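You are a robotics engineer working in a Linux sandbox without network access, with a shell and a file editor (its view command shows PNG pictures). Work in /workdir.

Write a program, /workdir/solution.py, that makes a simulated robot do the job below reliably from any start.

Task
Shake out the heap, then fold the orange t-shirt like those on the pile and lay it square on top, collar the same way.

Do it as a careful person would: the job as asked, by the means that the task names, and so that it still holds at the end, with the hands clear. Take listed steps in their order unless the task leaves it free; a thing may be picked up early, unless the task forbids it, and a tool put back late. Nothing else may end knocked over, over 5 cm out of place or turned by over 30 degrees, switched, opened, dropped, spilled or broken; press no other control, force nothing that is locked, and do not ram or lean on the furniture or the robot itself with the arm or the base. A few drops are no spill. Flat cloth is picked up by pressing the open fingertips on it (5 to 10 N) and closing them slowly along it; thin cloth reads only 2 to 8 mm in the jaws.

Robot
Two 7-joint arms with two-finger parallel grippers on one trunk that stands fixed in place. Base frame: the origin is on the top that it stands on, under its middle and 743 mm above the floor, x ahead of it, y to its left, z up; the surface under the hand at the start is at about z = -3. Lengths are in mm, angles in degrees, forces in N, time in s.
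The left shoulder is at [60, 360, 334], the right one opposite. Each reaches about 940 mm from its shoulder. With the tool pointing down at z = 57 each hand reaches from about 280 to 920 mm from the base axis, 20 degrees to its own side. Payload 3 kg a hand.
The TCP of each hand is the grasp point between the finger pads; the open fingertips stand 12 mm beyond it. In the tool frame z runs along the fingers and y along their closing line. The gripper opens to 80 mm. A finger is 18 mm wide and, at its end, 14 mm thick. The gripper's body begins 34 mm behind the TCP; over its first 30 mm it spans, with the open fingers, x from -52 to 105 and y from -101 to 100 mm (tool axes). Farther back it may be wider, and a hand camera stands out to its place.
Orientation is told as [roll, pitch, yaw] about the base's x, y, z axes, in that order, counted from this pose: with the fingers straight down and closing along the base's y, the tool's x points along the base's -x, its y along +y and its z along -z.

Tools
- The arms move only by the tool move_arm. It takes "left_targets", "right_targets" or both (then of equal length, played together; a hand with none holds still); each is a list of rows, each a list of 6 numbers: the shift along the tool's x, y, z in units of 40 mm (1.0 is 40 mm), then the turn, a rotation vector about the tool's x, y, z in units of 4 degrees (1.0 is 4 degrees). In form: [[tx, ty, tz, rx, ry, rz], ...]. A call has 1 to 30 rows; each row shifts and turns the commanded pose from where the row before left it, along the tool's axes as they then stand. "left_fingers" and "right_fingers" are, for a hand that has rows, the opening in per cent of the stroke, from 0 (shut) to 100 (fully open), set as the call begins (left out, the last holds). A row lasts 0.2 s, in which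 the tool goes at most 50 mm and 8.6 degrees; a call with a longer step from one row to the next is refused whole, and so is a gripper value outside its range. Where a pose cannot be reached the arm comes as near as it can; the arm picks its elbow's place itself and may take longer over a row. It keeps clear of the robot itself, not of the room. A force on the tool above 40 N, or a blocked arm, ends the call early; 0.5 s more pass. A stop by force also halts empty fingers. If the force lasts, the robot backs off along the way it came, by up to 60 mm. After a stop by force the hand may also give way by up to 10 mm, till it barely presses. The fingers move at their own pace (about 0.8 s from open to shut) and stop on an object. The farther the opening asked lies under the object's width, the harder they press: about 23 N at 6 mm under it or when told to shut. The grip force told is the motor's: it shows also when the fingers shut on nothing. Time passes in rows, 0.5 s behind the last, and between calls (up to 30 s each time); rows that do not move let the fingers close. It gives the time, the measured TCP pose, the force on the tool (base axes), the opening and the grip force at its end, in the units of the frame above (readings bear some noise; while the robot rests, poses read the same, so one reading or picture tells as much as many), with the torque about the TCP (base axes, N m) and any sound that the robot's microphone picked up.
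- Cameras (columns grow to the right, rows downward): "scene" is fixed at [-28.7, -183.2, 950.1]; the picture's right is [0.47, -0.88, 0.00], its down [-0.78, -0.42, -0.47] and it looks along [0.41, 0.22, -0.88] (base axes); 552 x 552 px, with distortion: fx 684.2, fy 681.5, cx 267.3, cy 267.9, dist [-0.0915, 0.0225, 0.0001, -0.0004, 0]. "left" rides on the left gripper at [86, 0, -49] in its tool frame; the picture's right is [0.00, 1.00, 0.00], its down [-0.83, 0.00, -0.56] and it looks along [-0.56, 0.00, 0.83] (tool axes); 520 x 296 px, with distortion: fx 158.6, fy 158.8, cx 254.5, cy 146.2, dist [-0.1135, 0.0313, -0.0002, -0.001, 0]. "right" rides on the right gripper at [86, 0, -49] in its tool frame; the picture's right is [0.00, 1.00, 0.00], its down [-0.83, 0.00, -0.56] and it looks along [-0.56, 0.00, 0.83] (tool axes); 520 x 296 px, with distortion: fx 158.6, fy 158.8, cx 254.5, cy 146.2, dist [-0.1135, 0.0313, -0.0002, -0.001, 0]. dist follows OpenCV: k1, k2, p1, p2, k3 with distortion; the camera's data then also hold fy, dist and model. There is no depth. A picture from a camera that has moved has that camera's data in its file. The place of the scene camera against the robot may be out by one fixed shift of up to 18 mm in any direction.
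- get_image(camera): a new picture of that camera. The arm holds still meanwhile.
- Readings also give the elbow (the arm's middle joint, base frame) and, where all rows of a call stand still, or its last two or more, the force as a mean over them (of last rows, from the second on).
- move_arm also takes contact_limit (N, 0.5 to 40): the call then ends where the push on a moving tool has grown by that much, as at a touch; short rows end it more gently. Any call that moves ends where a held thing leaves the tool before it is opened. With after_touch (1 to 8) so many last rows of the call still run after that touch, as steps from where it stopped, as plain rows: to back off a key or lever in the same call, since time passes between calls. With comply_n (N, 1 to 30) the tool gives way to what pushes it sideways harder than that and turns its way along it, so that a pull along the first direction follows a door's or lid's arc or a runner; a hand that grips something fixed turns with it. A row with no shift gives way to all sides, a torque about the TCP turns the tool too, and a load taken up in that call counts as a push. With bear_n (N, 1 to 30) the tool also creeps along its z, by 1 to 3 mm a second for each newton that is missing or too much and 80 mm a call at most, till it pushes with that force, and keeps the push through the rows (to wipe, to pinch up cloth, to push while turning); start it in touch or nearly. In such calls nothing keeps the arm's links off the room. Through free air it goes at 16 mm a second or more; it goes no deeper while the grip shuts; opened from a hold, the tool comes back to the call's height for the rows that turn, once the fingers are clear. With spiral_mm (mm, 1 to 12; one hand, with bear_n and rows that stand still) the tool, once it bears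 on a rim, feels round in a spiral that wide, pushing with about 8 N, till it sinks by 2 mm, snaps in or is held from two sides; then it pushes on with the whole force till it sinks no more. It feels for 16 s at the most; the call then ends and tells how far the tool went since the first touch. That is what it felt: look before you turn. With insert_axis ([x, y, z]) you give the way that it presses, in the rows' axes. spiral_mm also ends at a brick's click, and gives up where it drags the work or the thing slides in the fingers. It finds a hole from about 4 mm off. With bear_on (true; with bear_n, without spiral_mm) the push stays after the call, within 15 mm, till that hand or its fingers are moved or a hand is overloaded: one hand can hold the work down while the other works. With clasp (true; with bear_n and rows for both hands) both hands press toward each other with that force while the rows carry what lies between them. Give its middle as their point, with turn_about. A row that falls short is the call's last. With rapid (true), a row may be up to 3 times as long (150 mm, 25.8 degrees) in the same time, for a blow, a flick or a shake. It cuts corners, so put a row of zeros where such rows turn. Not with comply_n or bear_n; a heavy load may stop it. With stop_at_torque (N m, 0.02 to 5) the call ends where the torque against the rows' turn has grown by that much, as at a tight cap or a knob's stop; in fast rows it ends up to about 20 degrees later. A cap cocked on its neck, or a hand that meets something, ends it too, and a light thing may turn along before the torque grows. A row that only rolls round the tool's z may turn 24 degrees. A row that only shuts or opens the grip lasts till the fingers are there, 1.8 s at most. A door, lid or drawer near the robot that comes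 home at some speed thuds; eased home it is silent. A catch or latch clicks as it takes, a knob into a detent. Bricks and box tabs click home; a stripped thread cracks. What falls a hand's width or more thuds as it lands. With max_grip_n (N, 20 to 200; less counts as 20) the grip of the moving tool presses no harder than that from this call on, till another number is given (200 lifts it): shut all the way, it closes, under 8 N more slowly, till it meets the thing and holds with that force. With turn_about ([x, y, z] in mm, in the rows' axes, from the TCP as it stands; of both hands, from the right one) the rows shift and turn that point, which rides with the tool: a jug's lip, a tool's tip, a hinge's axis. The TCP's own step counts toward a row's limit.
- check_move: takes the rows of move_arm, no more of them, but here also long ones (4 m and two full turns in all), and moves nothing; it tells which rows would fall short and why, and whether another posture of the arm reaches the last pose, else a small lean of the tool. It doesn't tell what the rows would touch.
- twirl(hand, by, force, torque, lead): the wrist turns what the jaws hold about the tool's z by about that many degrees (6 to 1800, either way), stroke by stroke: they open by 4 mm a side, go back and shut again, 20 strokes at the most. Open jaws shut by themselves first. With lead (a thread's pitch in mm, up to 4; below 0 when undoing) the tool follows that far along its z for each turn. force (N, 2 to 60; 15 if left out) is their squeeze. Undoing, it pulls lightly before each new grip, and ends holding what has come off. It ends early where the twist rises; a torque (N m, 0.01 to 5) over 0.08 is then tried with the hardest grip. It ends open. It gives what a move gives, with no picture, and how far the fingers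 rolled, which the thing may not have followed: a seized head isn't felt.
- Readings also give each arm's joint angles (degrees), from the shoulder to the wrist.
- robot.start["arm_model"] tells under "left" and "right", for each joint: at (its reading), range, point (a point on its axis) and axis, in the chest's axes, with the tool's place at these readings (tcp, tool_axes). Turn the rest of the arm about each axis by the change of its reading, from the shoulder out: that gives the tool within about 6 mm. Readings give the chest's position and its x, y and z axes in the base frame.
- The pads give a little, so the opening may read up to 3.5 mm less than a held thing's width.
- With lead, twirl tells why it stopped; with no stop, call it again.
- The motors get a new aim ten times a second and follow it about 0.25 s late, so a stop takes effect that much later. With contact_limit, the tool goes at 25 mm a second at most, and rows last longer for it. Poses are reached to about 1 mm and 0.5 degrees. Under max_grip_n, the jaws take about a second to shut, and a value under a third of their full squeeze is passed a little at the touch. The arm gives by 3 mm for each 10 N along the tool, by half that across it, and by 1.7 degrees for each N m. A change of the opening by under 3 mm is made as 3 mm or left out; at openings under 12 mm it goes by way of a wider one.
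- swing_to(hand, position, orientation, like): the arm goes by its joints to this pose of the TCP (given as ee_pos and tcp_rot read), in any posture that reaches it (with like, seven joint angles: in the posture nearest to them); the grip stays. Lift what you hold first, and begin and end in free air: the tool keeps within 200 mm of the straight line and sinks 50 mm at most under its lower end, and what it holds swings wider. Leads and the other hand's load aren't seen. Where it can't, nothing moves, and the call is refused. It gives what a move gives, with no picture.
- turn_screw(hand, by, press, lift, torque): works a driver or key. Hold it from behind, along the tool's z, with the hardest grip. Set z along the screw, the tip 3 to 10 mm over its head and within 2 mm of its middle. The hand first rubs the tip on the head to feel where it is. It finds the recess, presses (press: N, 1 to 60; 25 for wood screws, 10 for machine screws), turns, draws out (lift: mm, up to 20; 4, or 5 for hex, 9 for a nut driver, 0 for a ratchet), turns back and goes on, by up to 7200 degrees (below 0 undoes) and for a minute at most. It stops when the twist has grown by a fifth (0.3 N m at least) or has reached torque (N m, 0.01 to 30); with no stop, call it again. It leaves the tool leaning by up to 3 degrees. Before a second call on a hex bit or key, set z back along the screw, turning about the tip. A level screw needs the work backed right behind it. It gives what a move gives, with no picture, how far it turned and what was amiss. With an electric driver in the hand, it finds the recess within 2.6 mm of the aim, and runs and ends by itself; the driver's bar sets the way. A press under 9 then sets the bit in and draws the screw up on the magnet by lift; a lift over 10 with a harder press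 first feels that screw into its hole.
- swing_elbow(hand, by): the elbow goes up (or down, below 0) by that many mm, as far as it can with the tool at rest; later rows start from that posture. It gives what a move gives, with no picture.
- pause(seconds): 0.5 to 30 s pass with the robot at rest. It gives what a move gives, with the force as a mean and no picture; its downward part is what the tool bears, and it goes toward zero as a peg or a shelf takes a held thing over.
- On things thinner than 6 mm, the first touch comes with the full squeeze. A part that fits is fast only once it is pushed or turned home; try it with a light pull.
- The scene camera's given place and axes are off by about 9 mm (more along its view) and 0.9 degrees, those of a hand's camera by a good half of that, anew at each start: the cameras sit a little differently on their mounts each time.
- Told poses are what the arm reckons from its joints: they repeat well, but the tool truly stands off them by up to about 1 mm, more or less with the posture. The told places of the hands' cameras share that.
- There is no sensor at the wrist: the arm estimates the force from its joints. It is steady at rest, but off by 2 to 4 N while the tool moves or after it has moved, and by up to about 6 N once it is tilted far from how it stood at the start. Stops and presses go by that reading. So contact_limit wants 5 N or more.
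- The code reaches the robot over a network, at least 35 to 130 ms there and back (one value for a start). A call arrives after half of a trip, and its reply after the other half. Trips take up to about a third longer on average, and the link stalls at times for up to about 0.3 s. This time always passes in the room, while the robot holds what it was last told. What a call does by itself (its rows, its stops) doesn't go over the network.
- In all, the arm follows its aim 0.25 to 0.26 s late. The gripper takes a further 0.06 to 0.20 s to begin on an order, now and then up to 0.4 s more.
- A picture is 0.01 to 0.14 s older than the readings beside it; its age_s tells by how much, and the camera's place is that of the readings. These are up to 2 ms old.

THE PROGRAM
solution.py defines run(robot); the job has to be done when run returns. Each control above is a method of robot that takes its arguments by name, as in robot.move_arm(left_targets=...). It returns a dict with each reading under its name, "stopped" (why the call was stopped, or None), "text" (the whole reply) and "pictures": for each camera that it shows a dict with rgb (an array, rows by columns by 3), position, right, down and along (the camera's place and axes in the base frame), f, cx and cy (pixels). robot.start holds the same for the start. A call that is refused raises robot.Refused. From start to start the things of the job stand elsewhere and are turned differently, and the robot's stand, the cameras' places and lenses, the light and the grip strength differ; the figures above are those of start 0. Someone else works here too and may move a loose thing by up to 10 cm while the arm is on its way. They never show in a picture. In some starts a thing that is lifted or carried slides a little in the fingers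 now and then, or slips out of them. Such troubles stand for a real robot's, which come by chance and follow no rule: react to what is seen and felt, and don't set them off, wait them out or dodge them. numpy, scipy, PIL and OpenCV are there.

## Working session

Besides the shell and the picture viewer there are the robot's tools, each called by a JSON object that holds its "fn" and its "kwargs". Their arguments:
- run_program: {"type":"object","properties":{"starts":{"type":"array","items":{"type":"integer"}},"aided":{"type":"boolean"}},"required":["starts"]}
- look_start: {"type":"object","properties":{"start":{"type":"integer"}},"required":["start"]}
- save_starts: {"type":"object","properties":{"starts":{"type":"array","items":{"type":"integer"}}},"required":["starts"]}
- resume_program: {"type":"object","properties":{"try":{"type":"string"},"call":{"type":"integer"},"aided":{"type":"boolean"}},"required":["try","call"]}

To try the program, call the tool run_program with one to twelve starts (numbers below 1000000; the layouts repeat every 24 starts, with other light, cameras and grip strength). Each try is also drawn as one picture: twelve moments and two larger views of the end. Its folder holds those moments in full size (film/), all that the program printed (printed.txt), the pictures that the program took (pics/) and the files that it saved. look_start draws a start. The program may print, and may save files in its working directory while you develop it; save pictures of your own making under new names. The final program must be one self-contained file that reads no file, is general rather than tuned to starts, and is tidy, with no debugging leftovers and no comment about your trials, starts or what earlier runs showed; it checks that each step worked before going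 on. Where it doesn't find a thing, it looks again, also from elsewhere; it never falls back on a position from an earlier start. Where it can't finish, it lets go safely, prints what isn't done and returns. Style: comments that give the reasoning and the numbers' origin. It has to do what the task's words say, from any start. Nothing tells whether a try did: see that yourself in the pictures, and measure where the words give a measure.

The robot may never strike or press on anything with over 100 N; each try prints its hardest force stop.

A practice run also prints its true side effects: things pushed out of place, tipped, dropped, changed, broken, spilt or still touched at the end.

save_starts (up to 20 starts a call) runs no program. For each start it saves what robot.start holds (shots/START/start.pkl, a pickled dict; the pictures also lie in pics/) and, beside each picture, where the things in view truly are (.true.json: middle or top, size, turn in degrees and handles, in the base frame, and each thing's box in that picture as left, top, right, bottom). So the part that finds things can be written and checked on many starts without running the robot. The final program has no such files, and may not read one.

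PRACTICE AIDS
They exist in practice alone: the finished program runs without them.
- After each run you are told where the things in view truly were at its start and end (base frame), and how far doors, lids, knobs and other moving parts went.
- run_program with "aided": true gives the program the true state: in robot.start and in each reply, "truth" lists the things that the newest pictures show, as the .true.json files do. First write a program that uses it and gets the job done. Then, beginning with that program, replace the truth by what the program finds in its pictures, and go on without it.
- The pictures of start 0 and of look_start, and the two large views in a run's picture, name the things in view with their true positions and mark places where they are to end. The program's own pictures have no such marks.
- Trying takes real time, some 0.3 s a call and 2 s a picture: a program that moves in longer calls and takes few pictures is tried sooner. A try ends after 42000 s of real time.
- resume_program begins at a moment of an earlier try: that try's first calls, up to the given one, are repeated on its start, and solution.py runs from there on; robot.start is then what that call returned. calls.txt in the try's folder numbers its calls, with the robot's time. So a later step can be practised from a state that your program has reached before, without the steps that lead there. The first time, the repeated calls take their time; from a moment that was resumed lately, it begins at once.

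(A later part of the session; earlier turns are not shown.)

View /workdir/view/a.jpg

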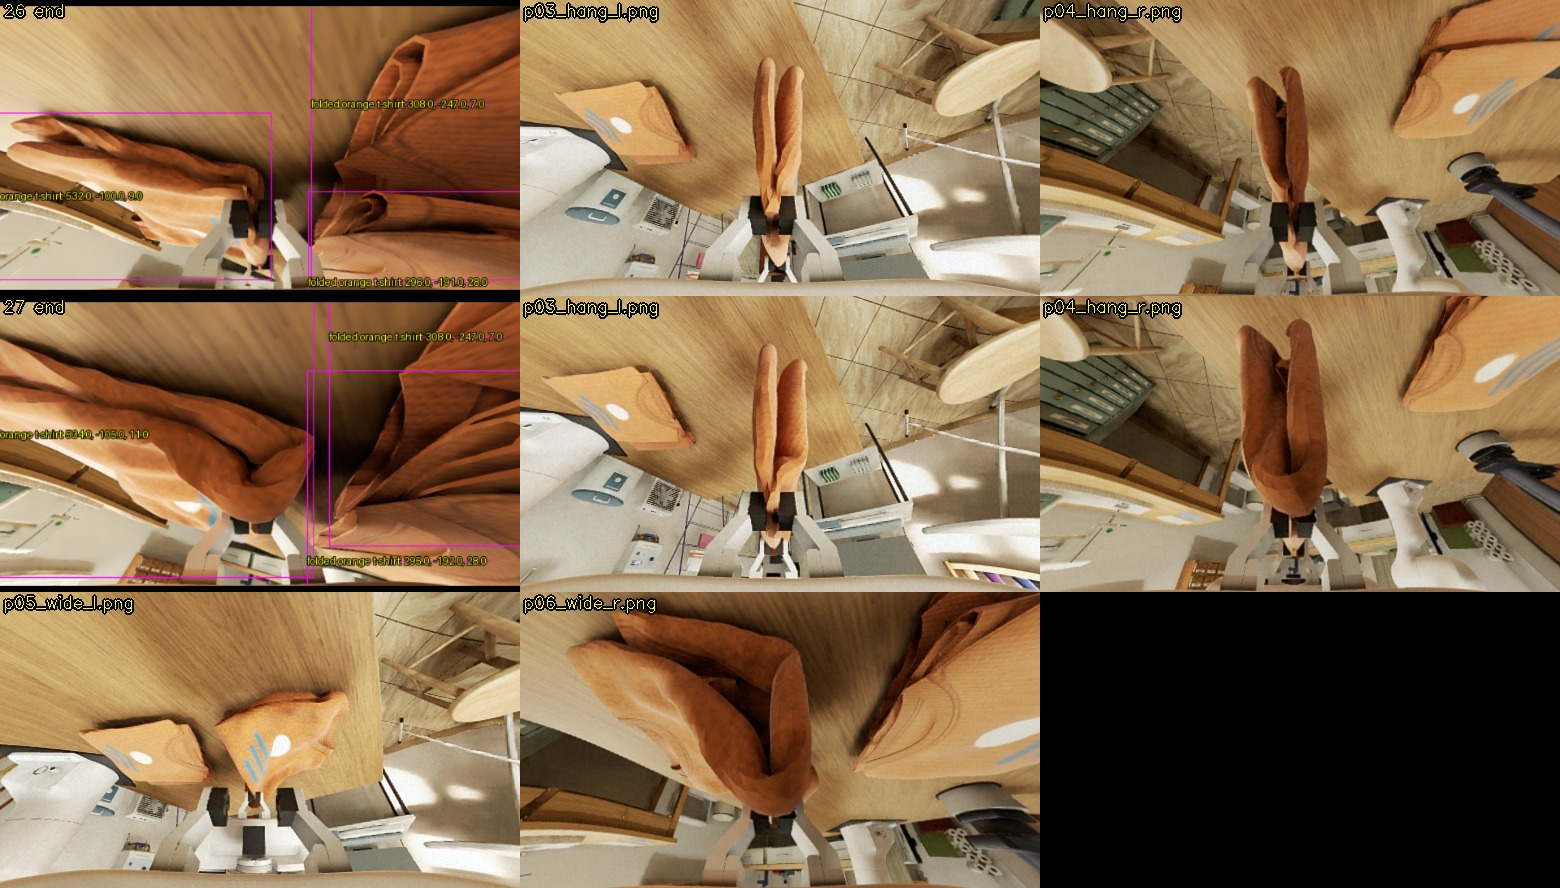

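```bash
cd /workdir && wc -l src/* dev/*.py && cat src/10_base.py src/20_arms.py
```

```text
   119 src/10_base.py
   218 src/20_arms.py
   197 src/30_vision.py
   149 src/35_shirt.py
   170 src/40_plan.py
   211 src/50_job.py
    18 dev/col.py
    19 dev/e1.py
    20 dev/e10.py
     8 dev/e11.py
    22 dev/e12.py
    50 dev/e2.py
    22 dev/e3.py
    19 dev/e4.py
    40 dev/e5.py
    49 dev/e6.py
    43 dev/e7.py
    35 dev/e8.py
    24 dev/e9.py
     5 dev/ed.py
    38 dev/fake.py
    25 dev/fing.py
    27 dev/geo.py
    54 dev/hook.py
     9 dev/judge.py
    60 dev/lib0.py
    38 dev/lib1.py
    20 dev/mos.py
    10 dev/orth.py
    10 dev/pw.py
    10 dev/rows.py
    22 dev/sheet.py
    40 dev/show.py
     9 dev/snaps.py
  1064 dev/sol.py
     9 dev/st.py
    27 dev/t1.py
    17 dev/t10.py
    25 dev/t2.py
    26 dev/t3.py
    11 dev/t4.py
    17 dev/t5.py
    17 dev/t6.py
     7 dev/t7.py
    31 dev/t8.py
     7 dev/t9.py
    17 dev/tile.py
  3085 total
"""Shake out a crumpled t-shirt, fold it like those on the pile and lay it on top.

Lengths are in mm, angles in degrees, forces in N; places are in the base frame.
"""
import functools
import itertools

import cv2
import numpy as np
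from scipy import ndimage, optimize
from scipy.spatial import cKDTree
from scipy.spatial.transform import Rotation

HANDS = ("left", "right")
SIDE = {"left": 1, "right": -1}
OTHER = {"left": "right", "right": "left"}


class Trouble(Exception):
    """A step did not work; the job looks at the shirt again and goes on from there."""


# ---------------------------------------------------------------- plane geometry

def norm(v):
    return np.linalg.norm(v, axis=-1)


def unit(v):
    v = np.asarray(v, float)
    return v / np.maximum(norm(v), 1e-9)[..., None]


def heading(angle):
    return np.stack([np.cos(np.radians(angle)), np.sin(np.radians(angle))], -1)


def angle_of(v):
    return np.degrees(np.arctan2(v[..., 1], v[..., 0]))


def wrap(angle):
    return (angle + 180) % 360 - 180


def left_of(v):
    return np.stack([-v[..., 1], v[..., 0]], -1)


def box(x0, x1, y0, y1):
    return np.array([[x0, y0], [x1, y0], [x1, y1], [x0, y1]], float)


def outline_points(polygon, spacing):
    """Points at even spacing round a closed polygon."""
    ring = np.vstack([polygon, polygon[:1]])
    run = np.concatenate([[0], np.cumsum(norm(np.diff(ring, axis=0)))])
    marks = np.arange(0, run[-1], spacing)
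    return np.stack([np.interp(marks, run, ring[:, k]) for k in (0, 1)], -1)


class Frame:
    """A place and heading on the table. For a shirt, x runs from hem to collar."""

    def __init__(self, origin, angle):
        self.origin, self.angle = np.array(origin, float), float(angle)
        self.x = heading(angle)
        self.y = left_of(self.x)

    def to_base(self, local):
        return self.origin + np.asarray(local, float) @ np.array([self.x, self.y])

    def to_local(self, xy):
        return (np.asarray(xy, float) - self.origin) @ np.array([self.x, self.y]).T


class Grid:
    """A square top-down map; rows run along the base's x, columns along its y."""

    def __init__(self, centre, reach, cell):
        self.cell = cell
        self.corner = np.asarray(centre, float) - reach
        self.shape = (int(2 * reach / cell) + 1,) * 2
        self.xy = self.corner + cell * np.moveaxis(np.indices(self.shape), 0, -1)

    def index(self, xy):
        return (np.asarray(xy, float) - self.corner) / self.cell

    def sample(self, values, xy):
        where = np.moveaxis(self.index(np.atleast_2d(xy)), -1, 0)
        return ndimage.map_coordinates(values, where, order=1, mode="nearest", output=float)

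    def fill(self, *polygons):
        mask = np.zeros(self.shape, np.uint8)
        for polygon in polygons:
            cv2.fillPoly(mask, [np.int32(self.index(polygon)[:, ::-1] * 16)], 1, shift=4)
        return mask > 0

    def depth_in(self, mask):
        """Distance to the mask's edge: positive inside it, negative outside."""
        inside, outside = (cv2.distanceTransform(np.uint8(m), cv2.DIST_L2, 5) for m in (mask, ~mask))
        return np.where(mask, inside - 0.5, 0.5 - outside) * self.cell

    def outline(self, mask):
        rings = cv2.findContours(np.uint8(mask), cv2.RETR_EXTERNAL, cv2.CHAIN_APPROX_NONE)[0]
        return self.corner + self.cell * max(rings, key=cv2.contourArea)[:, 0, ::-1]


def largest_part(mask):
    labels, count = ndimage.label(mask)
    return labels == 1 + np.bincount(labels.ravel())[1:].argmax() if count else mask


def opened(mask, size):
    """The mask without what is thinner than size cells."""
    disc = cv2.getStructuringElement(cv2.MORPH_ELLIPSE, (size, size))
    return cv2.morphologyEx(np.uint8(mask), cv2.MORPH_OPEN, disc) > 0


# ---------------------------------------------------------------- the arms' shape and reach

# A pose is [x, y, z, yaw, pitch, roll] of the TCP. At yaw 0 the fingers close along y and the
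# camera is on the -x side; a positive pitch leans the hand away from its camera. A way is an
# array of poses, and "ways" holds one for each hand that moves.
SHOULDER = {hand: np.array([60.0, 360 * SIDE[hand], 334]) for hand in HANDS}
UPPER_ARM, FOREARM, WRIST_OFFSET, HAND_LENGTH = 327, 393, 88, 207     # from the arm model
WRIST_SPAN = (210, 712)           # shoulder to wrist, with the elbow at the ends of its range
JOINT_RANGE = 164                 # of the first and the last joint, either way from its middle
FINGERTIP = 12                    # beyond the TCP
STROKE = 80
UP = np.array([0, 0, 1.0])

# Balls [x, y, z, radius] that cover a hand (tool frame) and the mast between the arms.
HAND_BALLS = np.array([[0, 0, -5, 35], [0, -65, -70, 45], [0, 65, -70, 45], [0, 0, -70, 52],
                       [80, 0, -60, 35], [0, 0, -140, 55], [0, 0, -220, 60]], float)
MAST_BALLS = np.array([[0, 0, 25, 45], [30, 0, 100, 30], [-25, 0, 100, 30], [-80, 0, 100, 30]]
                      + [[-0.2 * (z - 110), 0, z, 30] for z in range(170, 900, 60)], float)


def pose(xy, z, yaw, pitch=0, roll=0):
    xy = np.asarray(xy, float)
    return np.stack(np.broadcast_arrays(xy[..., 0], xy[..., 1], z, yaw, pitch, roll), -1)


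def raised(poses, by):
    return poses + np.array([0, 0, by, 0, 0, 0])


def tool_axes(poses):
    turns = Rotation.from_euler("ZYX", poses.reshape(-1, 6)[:, 3:], degrees=True)
    return (turns.as_matrix() * [-1, 1, -1]).reshape(poses.shape[:-1] + (3, 3))


def bearing(hand, poses):
    return angle_of(poses[..., :2] - SHOULDER[hand][:2])


def wrist_turn(hand, poses):
    """How far the last joint stands from the middle of its range, which is at -45."""
    return poses[..., 3] - bearing(hand, poses) + 45 * SIDE[hand]


def unwound(hand, way):
    """The way with whole turns taken off its yaw, so that it begins in the wrist's range."""
    way = np.array(way, float, ndmin=2)
    way[..., 3] -= 360 * np.round(wrist_turn(hand, way[..., :1, :]) / 360)
    return way


def leaned(hand, way):
    """The way with the hand leant about its closing line, where upright it would barely reach."""
    outward = np.cos(np.radians(way[..., 3] - bearing(hand, way)))
    radius = norm(way[..., :2] - SHOULDER[hand][:2]) - WRIST_OFFSET + HAND_LENGTH * np.radians(way[..., 4]) * outward
    height = way[..., 2] + HAND_LENGTH - SHOULDER[hand][2]
    least = np.sqrt(np.maximum((WRIST_SPAN[0] + 30) ** 2 - np.maximum(height, 0) ** 2, 0))
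    most = np.sqrt(np.maximum((WRIST_SPAN[1] - 25) ** 2 - height ** 2, 0))
    lean = (np.clip(radius, least, most) - radius) / HAND_LENGTH * outward / np.maximum(outward ** 2, 0.3)
    # Leant farther, the camera or the hand's body would come near the table.
    return pose(way[..., :2], way[..., 2], way[..., 3], np.clip(way[..., 4] + np.degrees(lean), -14, 25), way[..., 5])


def elbow_and_wrist(hand, poses):
    """Where they stand with the elbow up."""
    along_tool, shoulder = tool_axes(poses)[..., 2], SHOULDER[hand]
    flange = poses[..., :3] - HAND_LENGTH * along_tool
    back = (shoulder - flange) * [1, 1, 0]
    wrist = flange + WRIST_OFFSET * unit(back - along_tool * (back * along_tool).sum(-1, keepdims=True))
    span, out = norm(wrist - shoulder)[..., None], unit(wrist - shoulder)
    foot = (span ** 2 + UPPER_ARM ** 2 - FOREARM ** 2) / (2 * span)
    rise = np.sqrt(np.maximum(UPPER_ARM ** 2 - foot ** 2, 0))
    return shoulder + foot * out + rise * unit(UP - out * out[..., 2:]), wrist


def arm_shape(hand, poses):
    """Balls that cover the arm, and how far it is from its joints' ends."""
    axes, shoulder = tool_axes(poses), SHOULDER[hand]
    elbow, wrist = elbow_and_wrist(hand, poses)
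    balls = [(poses[..., :3] + axes @ ball[:3], ball[3]) for ball in HAND_BALLS]
    balls += [(wrist + share * (elbow - wrist), 70) for share in (0, 0.25, 0.5, 0.75)]
    balls += [(elbow + share * (shoulder - elbow), 112) for share in (0, 0.5, 1)]
    balls += [(np.broadcast_to(shoulder - drop * UP, elbow.shape), 100) for drop in (140, 280)]
    turn = np.maximum(abs(wrist_turn(hand, poses)), abs(bearing(hand, poses)))
    # A hand that is low has to come down past the shoulder's height, where the span is least.
    least_span = norm(np.maximum(wrist - shoulder, [-np.inf, -np.inf, 0]))
    slack = np.min([least_span - WRIST_SPAN[0], WRIST_SPAN[1] - norm(wrist - shoulder),
                    4 * (JOINT_RANGE - 3 - turn)], axis=0)          # a degree counts as 4 mm
    return (np.stack([b[0] for b in balls], -2), np.array([b[1] for b in balls])), slack


def gap(first, second):
    """The least distance between two sets of balls."""
    a, b = np.float32(first[0]), np.float32(second[0])
    squares = (a * a).sum(-1)[..., None] + (b * b).sum(-1)[..., None, :] - 2 * a @ np.swapaxes(b, -1, -2)
    return (np.sqrt(np.abs(squares)) - np.float32(first[1][:, None] + second[1])).min((-1, -2))


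def margin(ways):
    """How far the arms keep from their joints' ends, the mast and each other along the ways."""
    shapes, slacks = zip(*(arm_shape(hand, way) for hand, way in ways.items()))
    gaps = [gap(shape, (MAST_BALLS[:, :3], MAST_BALLS[:, 3])) for shape in shapes]
    gaps += [gap((at[..., :7, :], radii[:7]), (at[..., -4:, :], radii[-4:])) for at, radii in shapes]
    gaps += [gap(*shapes)] if len(shapes) == 2 else []
    return functools.reduce(np.minimum, gaps + list(slacks)).min(-1)


def posture(hand, goal):
    """The joint angles for a pose with the elbow up and the wrist not wound round."""
    toward, side = bearing(hand, goal), SIDE[hand]
    elbow, wrist = elbow_and_wrist(hand, goal)
    upper, fore, tool = (np.degrees(np.arctan2(link[:2] @ heading(toward), link[2]))
                         for link in (elbow - SHOULDER[hand], wrist - elbow, -tool_axes(goal)[:, 2]))
    upper, fore = upper - 14.6, fore % 360 + 12.1       # the elbow joint lies off both links' axes
    return np.array([-side * toward, upper, 0, fore - upper, 0, 180 + tool - fore, side * (goal[3] - toward)]).tolist()


# ---------------------------------------------------------------- moving

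PARKED = {hand: pose((400, 480 * SIDE[hand]), 400, 0) for hand in HANDS}
ROW_TIME = 0.2
BRISK, CALM, GENTLE, CREEP = 235, 150, 80, 8      # speeds in mm/s
EMPTY_JAWS = 1.2                          # cloth reads 2 mm or more


class Arms:
    """Both arms, moved through poses in the base frame."""

    def __init__(self, robot):
        self.robot, self.reading = robot, robot.start

    def pose(self, hand):
        return unwound(hand, [*self.reading[hand + "_ee_pos"], *self.reading[hand + "_tcp_rot"][::-1]])[0]

    def force(self, hand):
        return np.array(self.reading[hand + "_contact_force"])

    def opening(self, hand):
        return self.reading[hand + "_gripper_width"]

    def rows(self, hand, way):
        """The tool's own steps that lead from where it is through these poses."""
        way = np.vstack([self.pose(hand), way])
        axes = tool_axes(way)
        shifts = np.einsum("nij,ni->nj", axes[:-1], np.diff(way[:, :3], axis=0))
        turns = Rotation.from_matrix(np.swapaxes(axes[:-1], 1, 2) @ axes[1:]).as_rotvec(degrees=True)
        return np.hstack([shifts / 40, turns / 4]).round(5).tolist()

    def play(self, rows, opening=None, **options):
        """Run rows of any number. Gives the reason of a stop, if contact_limit asks for one."""
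        for first in range(0, max(map(len, rows.values())), 30):
            call = {hand + "_targets": steps[first:first + 30] for hand, steps in rows.items()}
            if opening is not None:
                call.update({hand + "_fingers": 100 * opening / STROKE for hand in rows})
            try:
                self.reading = self.robot.move_arm(**call, **options)
            except self.robot.Refused as refusal:
                raise Trouble(f"a move was refused: {refusal}")
            if self.reading["stopped"]:
                if "contact_limit" in options:
                    return self.reading["stopped"]
                raise Trouble(self.reading["stopped"])

    def stay(self, hands, opening=None, **options):
        """Come to rest, or let the fingers go to an opening."""
        self.play({hand: [[0] * 6] for hand in hands}, opening, **options)

    def follow(self, ways, speeds=BRISK, opening=None, **options):
        """Go straight from pose to pose, all hands in step, with a speed for each leg or for all."""
        ways = {hand: np.vstack([self.pose(hand), way]) for hand, way in ways.items()}
        legs = np.array([np.diff(way, axis=0) for way in ways.values()])
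        # A row may turn by a degree for each 6 mm that it may go.
        lengths = np.maximum(norm(legs[..., :3]), 6 * norm(legs[..., 3:])).max(0)
        counts = np.maximum(np.ceil(lengths / (ROW_TIME * np.asarray(speeds))), 1).astype(int)
        marks = np.concatenate([leg + np.arange(1, n + 1) / n for leg, n in enumerate(counts)])
        rows = {hand: self.rows(hand, np.transpose([np.interp(marks, range(len(way)), v) for v in way.T]))
                for hand, way in ways.items()}
        stop = self.play(rows, opening, **options)
        for hand, way in ways.items():
            if not stop and norm(self.pose(hand)[:3] - way[-1, :3]) > 30:
                raise Trouble(f"the {hand} hand fell short of its aim")
        return stop

    def can_follow(self, ways):
        try:
            reply = self.robot.check_move(**{hand + "_targets": self.rows(hand, way) for hand, way in ways.items()})
        except self.robot.Refused:
            return False
        return reply["text"].startswith("every row is in reach")

    def touch(self, goals):
        """Lower each hand toward its pose till it barely presses on something."""
        while goals and (stop := self.follow(goals, CREEP, contact_limit=6)):
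            goals = {hand: goal for hand, goal in goals.items() if f"({OTHER[hand]} hand)" in stop}

    def swing(self, hand, goal):
        try:
            self.reading = self.robot.swing_to(hand=hand, position=goal[:3].tolist(), like=posture(hand, goal),
                                               orientation=wrap(goal[:2:-1]).tolist())
        except self.robot.Refused as refusal:
            log('SWING', hand, goal, refusal)
            return False
        log('swing', hand, goal, self.reading['t'], self.reading[hand + '_joint angles'], self.reading['stopped'])
        return not self.reading["stopped"]

    def travel(self, goals):
        """Swing empty hands to these poses, which also brings the elbows back up."""
        due = {hand: unwound(hand, goal)[0] for hand, goal in goals.items()}
        for aside in (None, None, *HANDS, None):
            if aside in due:
                self.swing(aside, PARKED[aside])
            for hand in sorted(due, key=lambda hand: hand == aside):
                if norm(self.pose(hand) - due[hand]) < 5 or self.swing(hand, due[hand]):
                    del due[hand]
            if not due:
                return
        raise Trouble("the arms are in each other's way")
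```

```bash
cd /workdir && cat src/30_vision.py src/35_shirt.py
```

```text
# ---------------------------------------------------------------- pictures

# For one material, red - green rises and falls again as the light grows, because the cameras
# compress highlights. This is that curve for wood, over the green value. Measured against it,
# a material reads about the same in light and shadow, and the cloth 1.8 times the table.
WOOD_CURVE = ((15, 30, 60, 90, 120, 150, 180, 210, 235, 255), (10, 18, 26, 34, 38, 35, 30, 25, 17, 10))
CLOTH_OVER_TABLE = 1.8

# Where a true-mounted hand camera sees the open fingertips (column of the inner edge, row of
# the top edge; the mean over many mountings), and how far they are along its view.
FINGERTIP_PIXELS = np.array([[193.9, 197.05], [315.1, 197.05]])
FINGERTIP_DEPTH = 97.0


def smoothed(picture):
    return cv2.GaussianBlur(np.float32(picture["rgb"]), (0, 0), 0.7)


def undistort(picture, pixels):
    matrix = np.array([[picture["f"], 0, picture["cx"]], [0, picture["fy"], picture["cy"]], [0, 0, 1]])
    return cv2.undistortPoints(np.float64(pixels)[:, None], matrix, np.float64(picture["dist"]))[:, 0]


class HandCamera:
    """A hand camera's mounting error, blind pixels and table colour, from its own pictures."""

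    def __init__(self, pictures):
        # The hand is grey in every picture; all else is wood-coloured in at least one.
        colour = np.max([rgb[..., 0] - rgb[..., 2] for rgb in map(smoothed, pictures)], axis=0)
        tips = np.array([self._fingertip(colour, *tip) for tip in FINGERTIP_PIXELS])
        if np.abs(tips - FINGERTIP_PIXELS).max() > 24 or abs(tips[0, 1] - tips[1, 1]) > 6:
            tips = FINGERTIP_PIXELS
        # The fingertips are so near that they show the camera's shift, hardly its tilt.
        due, seen = (undistort(pictures[0], t) for t in (FINGERTIP_PIXELS, tips))
        depth = FINGERTIP_DEPTH * np.ptp(due[:, 0]) / np.ptp(seen[:, 0])
        self.shift = FINGERTIP_DEPTH * np.append(due.mean(0), 1) - depth * np.append(seen.mean(0), 1)

        blind = np.zeros(colour.shape, np.uint8)
        finger = np.array([[7, -7], [-32, -7], [-130, 95], [-25, 95], [7, 40]])
        for tip, mirror in zip(tips, (1, -1)):
            cv2.fillPoly(blind, [np.int32(tip + finger * [mirror, 1])], 1)
        body = np.flatnonzero(np.median(colour[225:, 215:295], axis=1)
                              < 0.65 * np.median(colour[180:220, 215:295]))
        blind[225 + (body[0] if len(body) else 70) - 12:] = 1
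        self.blind = blind > 0

        # The robot stands on the table, so there is table between and before its arms' feet.
        ahead = Grid((250, 0), 220, 10).xy
        self.table_colour = 1
        self.table_colour = np.nanmedian([View(p, self).on_plane("redness", ahead, 0) for p in pictures])

    @staticmethod
    def _fingertip(colour, column, row, zoom=4):
        inward = 1 if column < colour.shape[1] / 2 else -1
        left, top = int(column - 15 * inward - 40), int(row - 26)
        window = cv2.resize(colour[top:top + 70, left:left + 80], None, fx=zoom, fy=zoom)
        grey = window < np.percentile(window, [6, 60]).mean()
        rows, columns = np.nonzero(largest_part(opened(grey, 4 * zoom + 1)))
        if not len(rows):
            return np.zeros(2)
        edge = columns.max() if inward > 0 else columns.min()
        return np.array([left, top]) + (np.array([edge, rows.min()]) + 0.5) / zoom - 0.5


class View:
    """One picture of a hand camera, to be read at places in the base frame."""

    def __init__(self, picture, camera):
        self.picture, self.camera = picture, camera
        self.axes = np.array([picture[k] for k in ("right", "down", "along")], float)
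        self.position = picture["position"] + camera.shift @ self.axes
        rgb = smoothed(picture)
        rgb[camera.blind] = np.nan
        red, green, blue = np.moveaxis(rgb, -1, 0)
        redness = (red - green) / np.interp(green, *WOOD_CURVE)
        # Hue tells cloth from wood less clearly than redness does, but sheen doesn't change it.
        hue = (red - green) / np.maximum(red - blue + 12, 25) + 0.0012 * np.maximum(green, 90)
        self.layers = {
            "green": green, "redness": redness, "hue": hue,
            # 1 on cloth, 0 on the table, about -0.5 on the floor, -1.3 on grey, less on blue
            "orange": (redness / camera.table_colour - 1) / (CLOTH_OVER_TABLE - 1),
            "trust": np.interp(red, (246, 253), (1, 0.1)),      # colour is lost where red clips
        }

    def learn_wood(self, xy, z, bare):
        """Measure colours against this picture's own bare table, at each brightness."""
        bare = bare & (self.on_plane("orange", xy, z) > -0.6)
        levels = np.int32(self.on_plane("green", xy, z)[bare] / 8)
        known = np.flatnonzero(np.bincount(levels) > 30)
        if len(known):
            wood = {name: np.interp(self.layers["green"], 8 * known + 4,
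                                    ndimage.median(self.on_plane(name, xy, z)[bare], levels, known))
                    for name in ("redness", "hue")}
            # Flat cloth is 0.55 redder than wood, and 0.11 farther in hue.
            self.layers["orange"] = ((self.layers["redness"] / wood["redness"] - 1) / 0.55
                                     + np.maximum(self.layers["hue"] - wood["hue"], -0.11) / 0.11) / 2

    def on_plane(self, layer, xy, z):
        """A layer's values at these places on a level plane; NaN where they aren't seen."""
        picture = self.picture
        ray = (xy - self.position[:2]) @ self.axes[:, :2].T + (z - self.position[2]) * self.axes[:, 2]
        depth = np.maximum(ray[..., 2], 1)
        x, y = ray[..., 0] / depth, ray[..., 1] / depth
        k1, k2, p1, p2, k3 = picture["dist"]
        r2 = x * x + y * y
        bulge = 1 + r2 * (k1 + r2 * (k2 + r2 * k3))
        column = (x * bulge + 2 * p1 * x * y + p2 * (r2 + 2 * x * x)) * picture["f"] + picture["cx"]
        row = (y * bulge + p1 * (r2 + 2 * y * y) + 2 * p2 * x * y) * picture["fy"] + picture["cy"]
        column, row = (np.float32(np.clip(v, -9, 9999)) for v in (column, row))
        return cv2.remap(np.float32(self.layers[layer]), column, row, cv2.INTER_LINEAR,
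                         borderMode=cv2.BORDER_CONSTANT, borderValue=np.nan)


def fused(views, xy, z):
    """How orange these places are by all views together; NaN where none shows them."""
    orange, trust = (np.array([view.on_plane(layer, xy, z) for view in views]) for layer in ("orange", "trust"))
    weight = np.nansum(trust * np.isfinite(orange), 0)
    return np.nansum(trust * np.clip(orange, -1, 0.8), 0) / np.where(weight > 0, weight, np.nan)


def mean_seen(maps, unseen=0.0):
    """The mean of several maps over those that show each place."""
    count = np.isfinite(maps).sum(0)
    return np.where(count, np.nansum(maps, 0) / np.maximum(count, 1), unseen)


def best_match(grid, values, pattern, reach, angles):
    """The frame in which pattern(local places) agrees best with a map, and how well."""
    patch = Grid((0, 0), grid.cell * round(reach / grid.cell), grid.cell)
    found = []
    for angle in angles:
        kernel = np.float32(pattern(Frame((0, 0), angle).to_local(patch.xy)))
        score = cv2.filter2D(np.float32(values), -1, kernel, borderType=cv2.BORDER_CONSTANT)
        best = np.unravel_index(score.argmax(), score.shape)
        found.append((Frame(grid.xy[best], angle), score[best]))
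    return max(found, key=lambda match: match[1])


def depth_in_box(local, size):
    return (np.asarray(size) / 2 - np.abs(local)).min(-1)


# ---------------------------------------------------------------- table and pile

TABLE_SIZE = (1200, 800)          # measured in top-down maps


def find_table(views):
    """The table top: wood just inside its edges and something else just outside."""
    grid = Grid((250, 0), 1100, 10)
    maps = np.array([view.on_plane("orange", grid.xy, 0) for view in views])
    maps[maps < -0.95] = np.nan       # the grey robot hides what is behind it
    wood = mean_seen(np.clip(maps + 0.3, -0.25, 0.25))

    def edges(local):
        depth = depth_in_box(local, TABLE_SIZE)
        return np.clip(depth / 10, -1, 1) * (np.abs(depth) < 50) + 0.15 * (depth > 0)

    rough, _ = best_match(grid, wood, edges, 800, range(0, 180, 4))
    return best_match(grid, wood, edges, 800, rough.angle + np.arange(-3, 3.1, 0.75))[0]


# The folded shirts on the pile, in the frame of the top one (x toward the collar).
PILE_SIZE = (244, 215)
PILE_OUTLINE = box(-122, 134, -116, 116)      # with the shirt below, which lies a little askew
PILE_HEIGHT = 40
DISC_X, DISC_RADIUS = -14, 23     # the print: a white disc over three blue bars
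BARS = ((-52, 50), (-70, 37), (-88, 20))      # each bar's x and half length


def print_pattern(local):
    """Weights that add up to 0 on plain cloth and to about 1 on the print."""
    x, y = local[..., 0], local[..., 1]
    from_disc = np.hypot(x - DISC_X, y)
    disc, ring = from_disc < DISC_RADIUS - 3, (abs(from_disc - 42) < 12) & (x > DISC_X - 15)
    bars = (abs(x + 70) < 22) & (abs(y) < 36 + 0.8 * (x + 70))
    beside = (abs(x + 70) < 30) & (abs(abs(y) - 72) < 12)
    return sum(weight * part / part.sum() for weight, part in
               ((0.25, ring), (-0.25, disc), (0.25, beside), (-0.25, bars)))


def find_pile(views, table_z, grid, allowed, angles=range(0, 360, 10)):
    """The top shirt of the pile, roughly: a cloth rectangle that bears the print."""
    maps = np.array([view.on_plane("orange", grid.xy, table_z + PILE_HEIGHT) for view in views])
    for layer in maps:
        cloth = ndimage.binary_fill_holes(ndimage.binary_closing(layer > 0.45, iterations=2))
        layer[(layer < -0.6) & ~cloth] = np.nan       # grey that is not the print: the robot
    orange = np.where(allowed, mean_seen(np.clip(maps, -1, 1)), 0)

    def pile(local):
        depth = depth_in_box(local, PILE_SIZE) - 8
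        inside, outside = (depth > 0) & (depth < 35), (depth < 0) & (depth > -35)
        return inside / inside.sum() - 0.5 * outside / outside.sum() + print_pattern(local)

    return best_match(grid, orange, pile, 210, angles)


# ---------------------------------------------------------------- the shirt's outline

# The flat shirt, measured in top-down maps; x runs from the hem to the collar.
HEM, ARMPIT, CUFF_LOW, CUFF_HIGH, SHOULDER_SEAM, NECK = HALF_SHIRT = np.array(
    [[0, 175], [285, 175], [275, 225], [365, 270], [420, 160], [450, 55]], float)
SHIRT = np.vstack([HALF_SHIRT, [[435, 0]], HALF_SHIRT[::-1] * [1, -1]])
SHIRT_MIDDLE = np.array([235.0, 0])
SHIRT_EDGE = outline_points(SHIRT, 12)
_FLAT = Grid(SHIRT_MIDDLE, 400, 4)
_FLAT_DEPTH = _FLAT.depth_in(_FLAT.fill(SHIRT))


def depth_in_shirt(local):
    return _FLAT.sample(_FLAT_DEPTH, local)


def both_sides(point):
    return np.array([point, point]) * [[1, 1], [1, -1]]


class Cloth:
    """The shirt as seen from above: its mask in a map and its outline."""

    def __init__(self, grid, mask, orange):
        self.grid, self.mask, self.orange = grid, mask, orange
        self.depth = grid.depth_in(mask)
        self.edge = outline_points(ndimage.gaussian_filter1d(grid.outline(mask), 1.5, axis=0, mode="wrap"), 6)
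        self.middle = grid.xy[mask].mean(0)
        self.area = mask.sum() * grid.cell ** 2

    def inside(self, point, depth):
        """The place nearest to a point that lies so deep in the cloth."""
        places = self.grid.xy[self.depth >= min(depth, self.depth.max())]
        return places[norm(places - point).argmin()]

    def ends(self):
        """The two points of the outline that are farthest apart."""
        apart = norm(self.edge[:, None] - self.edge)
        return self.edge[list(np.unravel_index(apart.argmax(), apart.shape))]

    def tips(self):
        """Lobes and corners, the one with the narrowest neck first: it is likely a sleeve."""
        hull = self.grid.fill(cv2.convexHull(np.float32(self.edge))[:, 0])
        notch = self.grid.sample(self.grid.depth_in(hull), self.edge)
        lobes = []
        for steps in range(8, 20):
            before, after = np.roll(self.edge, steps, 0), np.roll(self.edge, -steps, 0)
            in_cloth = self.grid.sample(self.depth, (before + after) / 2) > 0
            set_off = 40 + np.minimum(np.roll(notch, steps), np.roll(notch, -steps)) - notch
            lobes.append(in_cloth * set_off * steps / (norm(after - before) + 20))
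        lobes = ndimage.gaussian_filter1d(np.max(lobes, axis=0), 1, mode="wrap")
        peaks = np.flatnonzero(lobes == ndimage.maximum_filter1d(lobes, 17, mode="wrap"))
        return self.edge[peaks[np.argsort(-lobes[peaks])]]

    def print_area(self):
        return ((self.depth > 10) & (self.orange < -0.2)).sum() * self.grid.cell ** 2

    def shows_print(self):
        return self.print_area() > 400


class Lie:
    """The shirt lying flat but for one straight fold, which may also miss it altogether."""

    def __init__(self, numbers):
        x, y, angle, fold_angle, self.fold_offset = self.numbers = numbers
        self.frame = Frame(np.array([x, y]) - SHIRT_MIDDLE[0] * heading(angle), angle)
        self.fold_normal = heading(fold_angle)

    def past_fold(self, local):
        return (local - SHIRT_MIDDLE) @ self.fold_normal - self.fold_offset

    def place(self, local):
        """Where these points of the flat shirt lie."""
        over = np.maximum(self.past_fold(local), 0)[..., None]
        return self.frame.to_base(local - 2 * over * self.fold_normal)

    def overlap(self, local):
        """How deep these points lie over or under the part on the fold's other side."""
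        mirrored = local - 2 * self.past_fold(local)[..., None] * self.fold_normal
        return depth_in_shirt(mirrored)

    def misses(self, cloth):
        """How far the seen outline is from this one, and this one outside the seen."""
        local = self.frame.to_local(cloth.edge[::2])
        depth = np.minimum(np.maximum(depth_in_shirt(local), self.overlap(local)), -self.past_fold(local))
        return np.concatenate([depth, np.minimum(cloth.grid.sample(cloth.depth, self.place(SHIRT_EDGE)), 0)])

    def misfit(self, cloth):
        return np.sqrt((self.misses(cloth) ** 2).sum() / len(cloth.edge[::2]))


def radii(points, centre):
    """How far a shape reaches from a centre, in 72 directions."""
    reach = np.zeros(72)
    np.maximum.at(reach, np.int32(np.round(angle_of(points - centre) / 5)) % 72, norm(points - centre))
    return reach


@functools.lru_cache
def folded_shapes():
    """Fold, middle and radii of the shirt for folds all over it."""
    points = _FLAT.xy[::2, ::2][_FLAT_DEPTH[::2, ::2] > 0]
    shapes = []
    for fold in itertools.product(range(0, 360, 10), range(0, 241, 20)):
        lying = Lie((0, 0, 0, *fold)).place(points)
        cells = np.unique(np.round(lying / 12) @ [1, 1j]).mean() * 12
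        middle = np.array([cells.real, cells.imag])
        shapes.append((fold, middle, radii(lying, middle)))
    return [np.array(column) for column in zip(*shapes)]


def fit_lie(cloth):
    """The once-folded shirt whose outline is most like the one seen."""
    folds, middles, reaches = folded_shapes()
    seen = radii(cloth.grid.xy[cloth.mask], cloth.middle)
    unlike = np.array([np.abs(reaches - np.roll(seen, -turn)).mean(1) for turn in range(72)])
    lies = []
    for turn in np.argsort(unlike.min(1))[:14]:
        shape = unlike[turn].argmin()
        guess = [*Frame(cloth.middle, 5 * turn).to_base(-middles[shape]), 5 * turn, *folds[shape]]
        lies.append(Lie(optimize.least_squares(lambda numbers: Lie(numbers).misses(cloth), guess,
                                               loss="soft_l1", f_scale=10, max_nfev=25).x))
    return min(lies, key=lambda lie: lie.misfit(cloth))


def find_cloth(views, table, table_z, pile):
    """The largest patch of cloth on the table besides the pile; None if there is none."""
    grid = Grid(table.origin, 760, 3)
    on_table = depth_in_box(table.to_local(grid.xy), TABLE_SIZE)
    corners = pile.to_base(PILE_OUTLINE)
    hidden = np.zeros(grid.shape, bool)
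    for view in views:
        eye = view.position
        beyond = eye[:2] + (corners - eye[:2]) / (1 - PILE_HEIGHT / (eye[2] - table_z))
        hidden |= grid.fill(cv2.convexHull(np.float32(np.vstack([corners, beyond])))[:, 0])

    def patch(orange, level):
        mask = largest_part(opened((orange > level) & (on_table > -50) & ~hidden, 3))
        return ndimage.binary_fill_holes(~opened(~mask, 3))

    rough = patch(fused(views, grid.xy, table_z + 4), 0.45)
    for view in views:
        view.learn_wood(grid.xy, table_z, (on_table > 20) & (grid.depth_in(rough | hidden) < -15))
    orange = fused(views, grid.xy, table_z + 4)
    mask = patch(orange, 0.45)
    return Cloth(grid, mask, orange) if mask.sum() * grid.cell ** 2 > 100 * 100 else None
```

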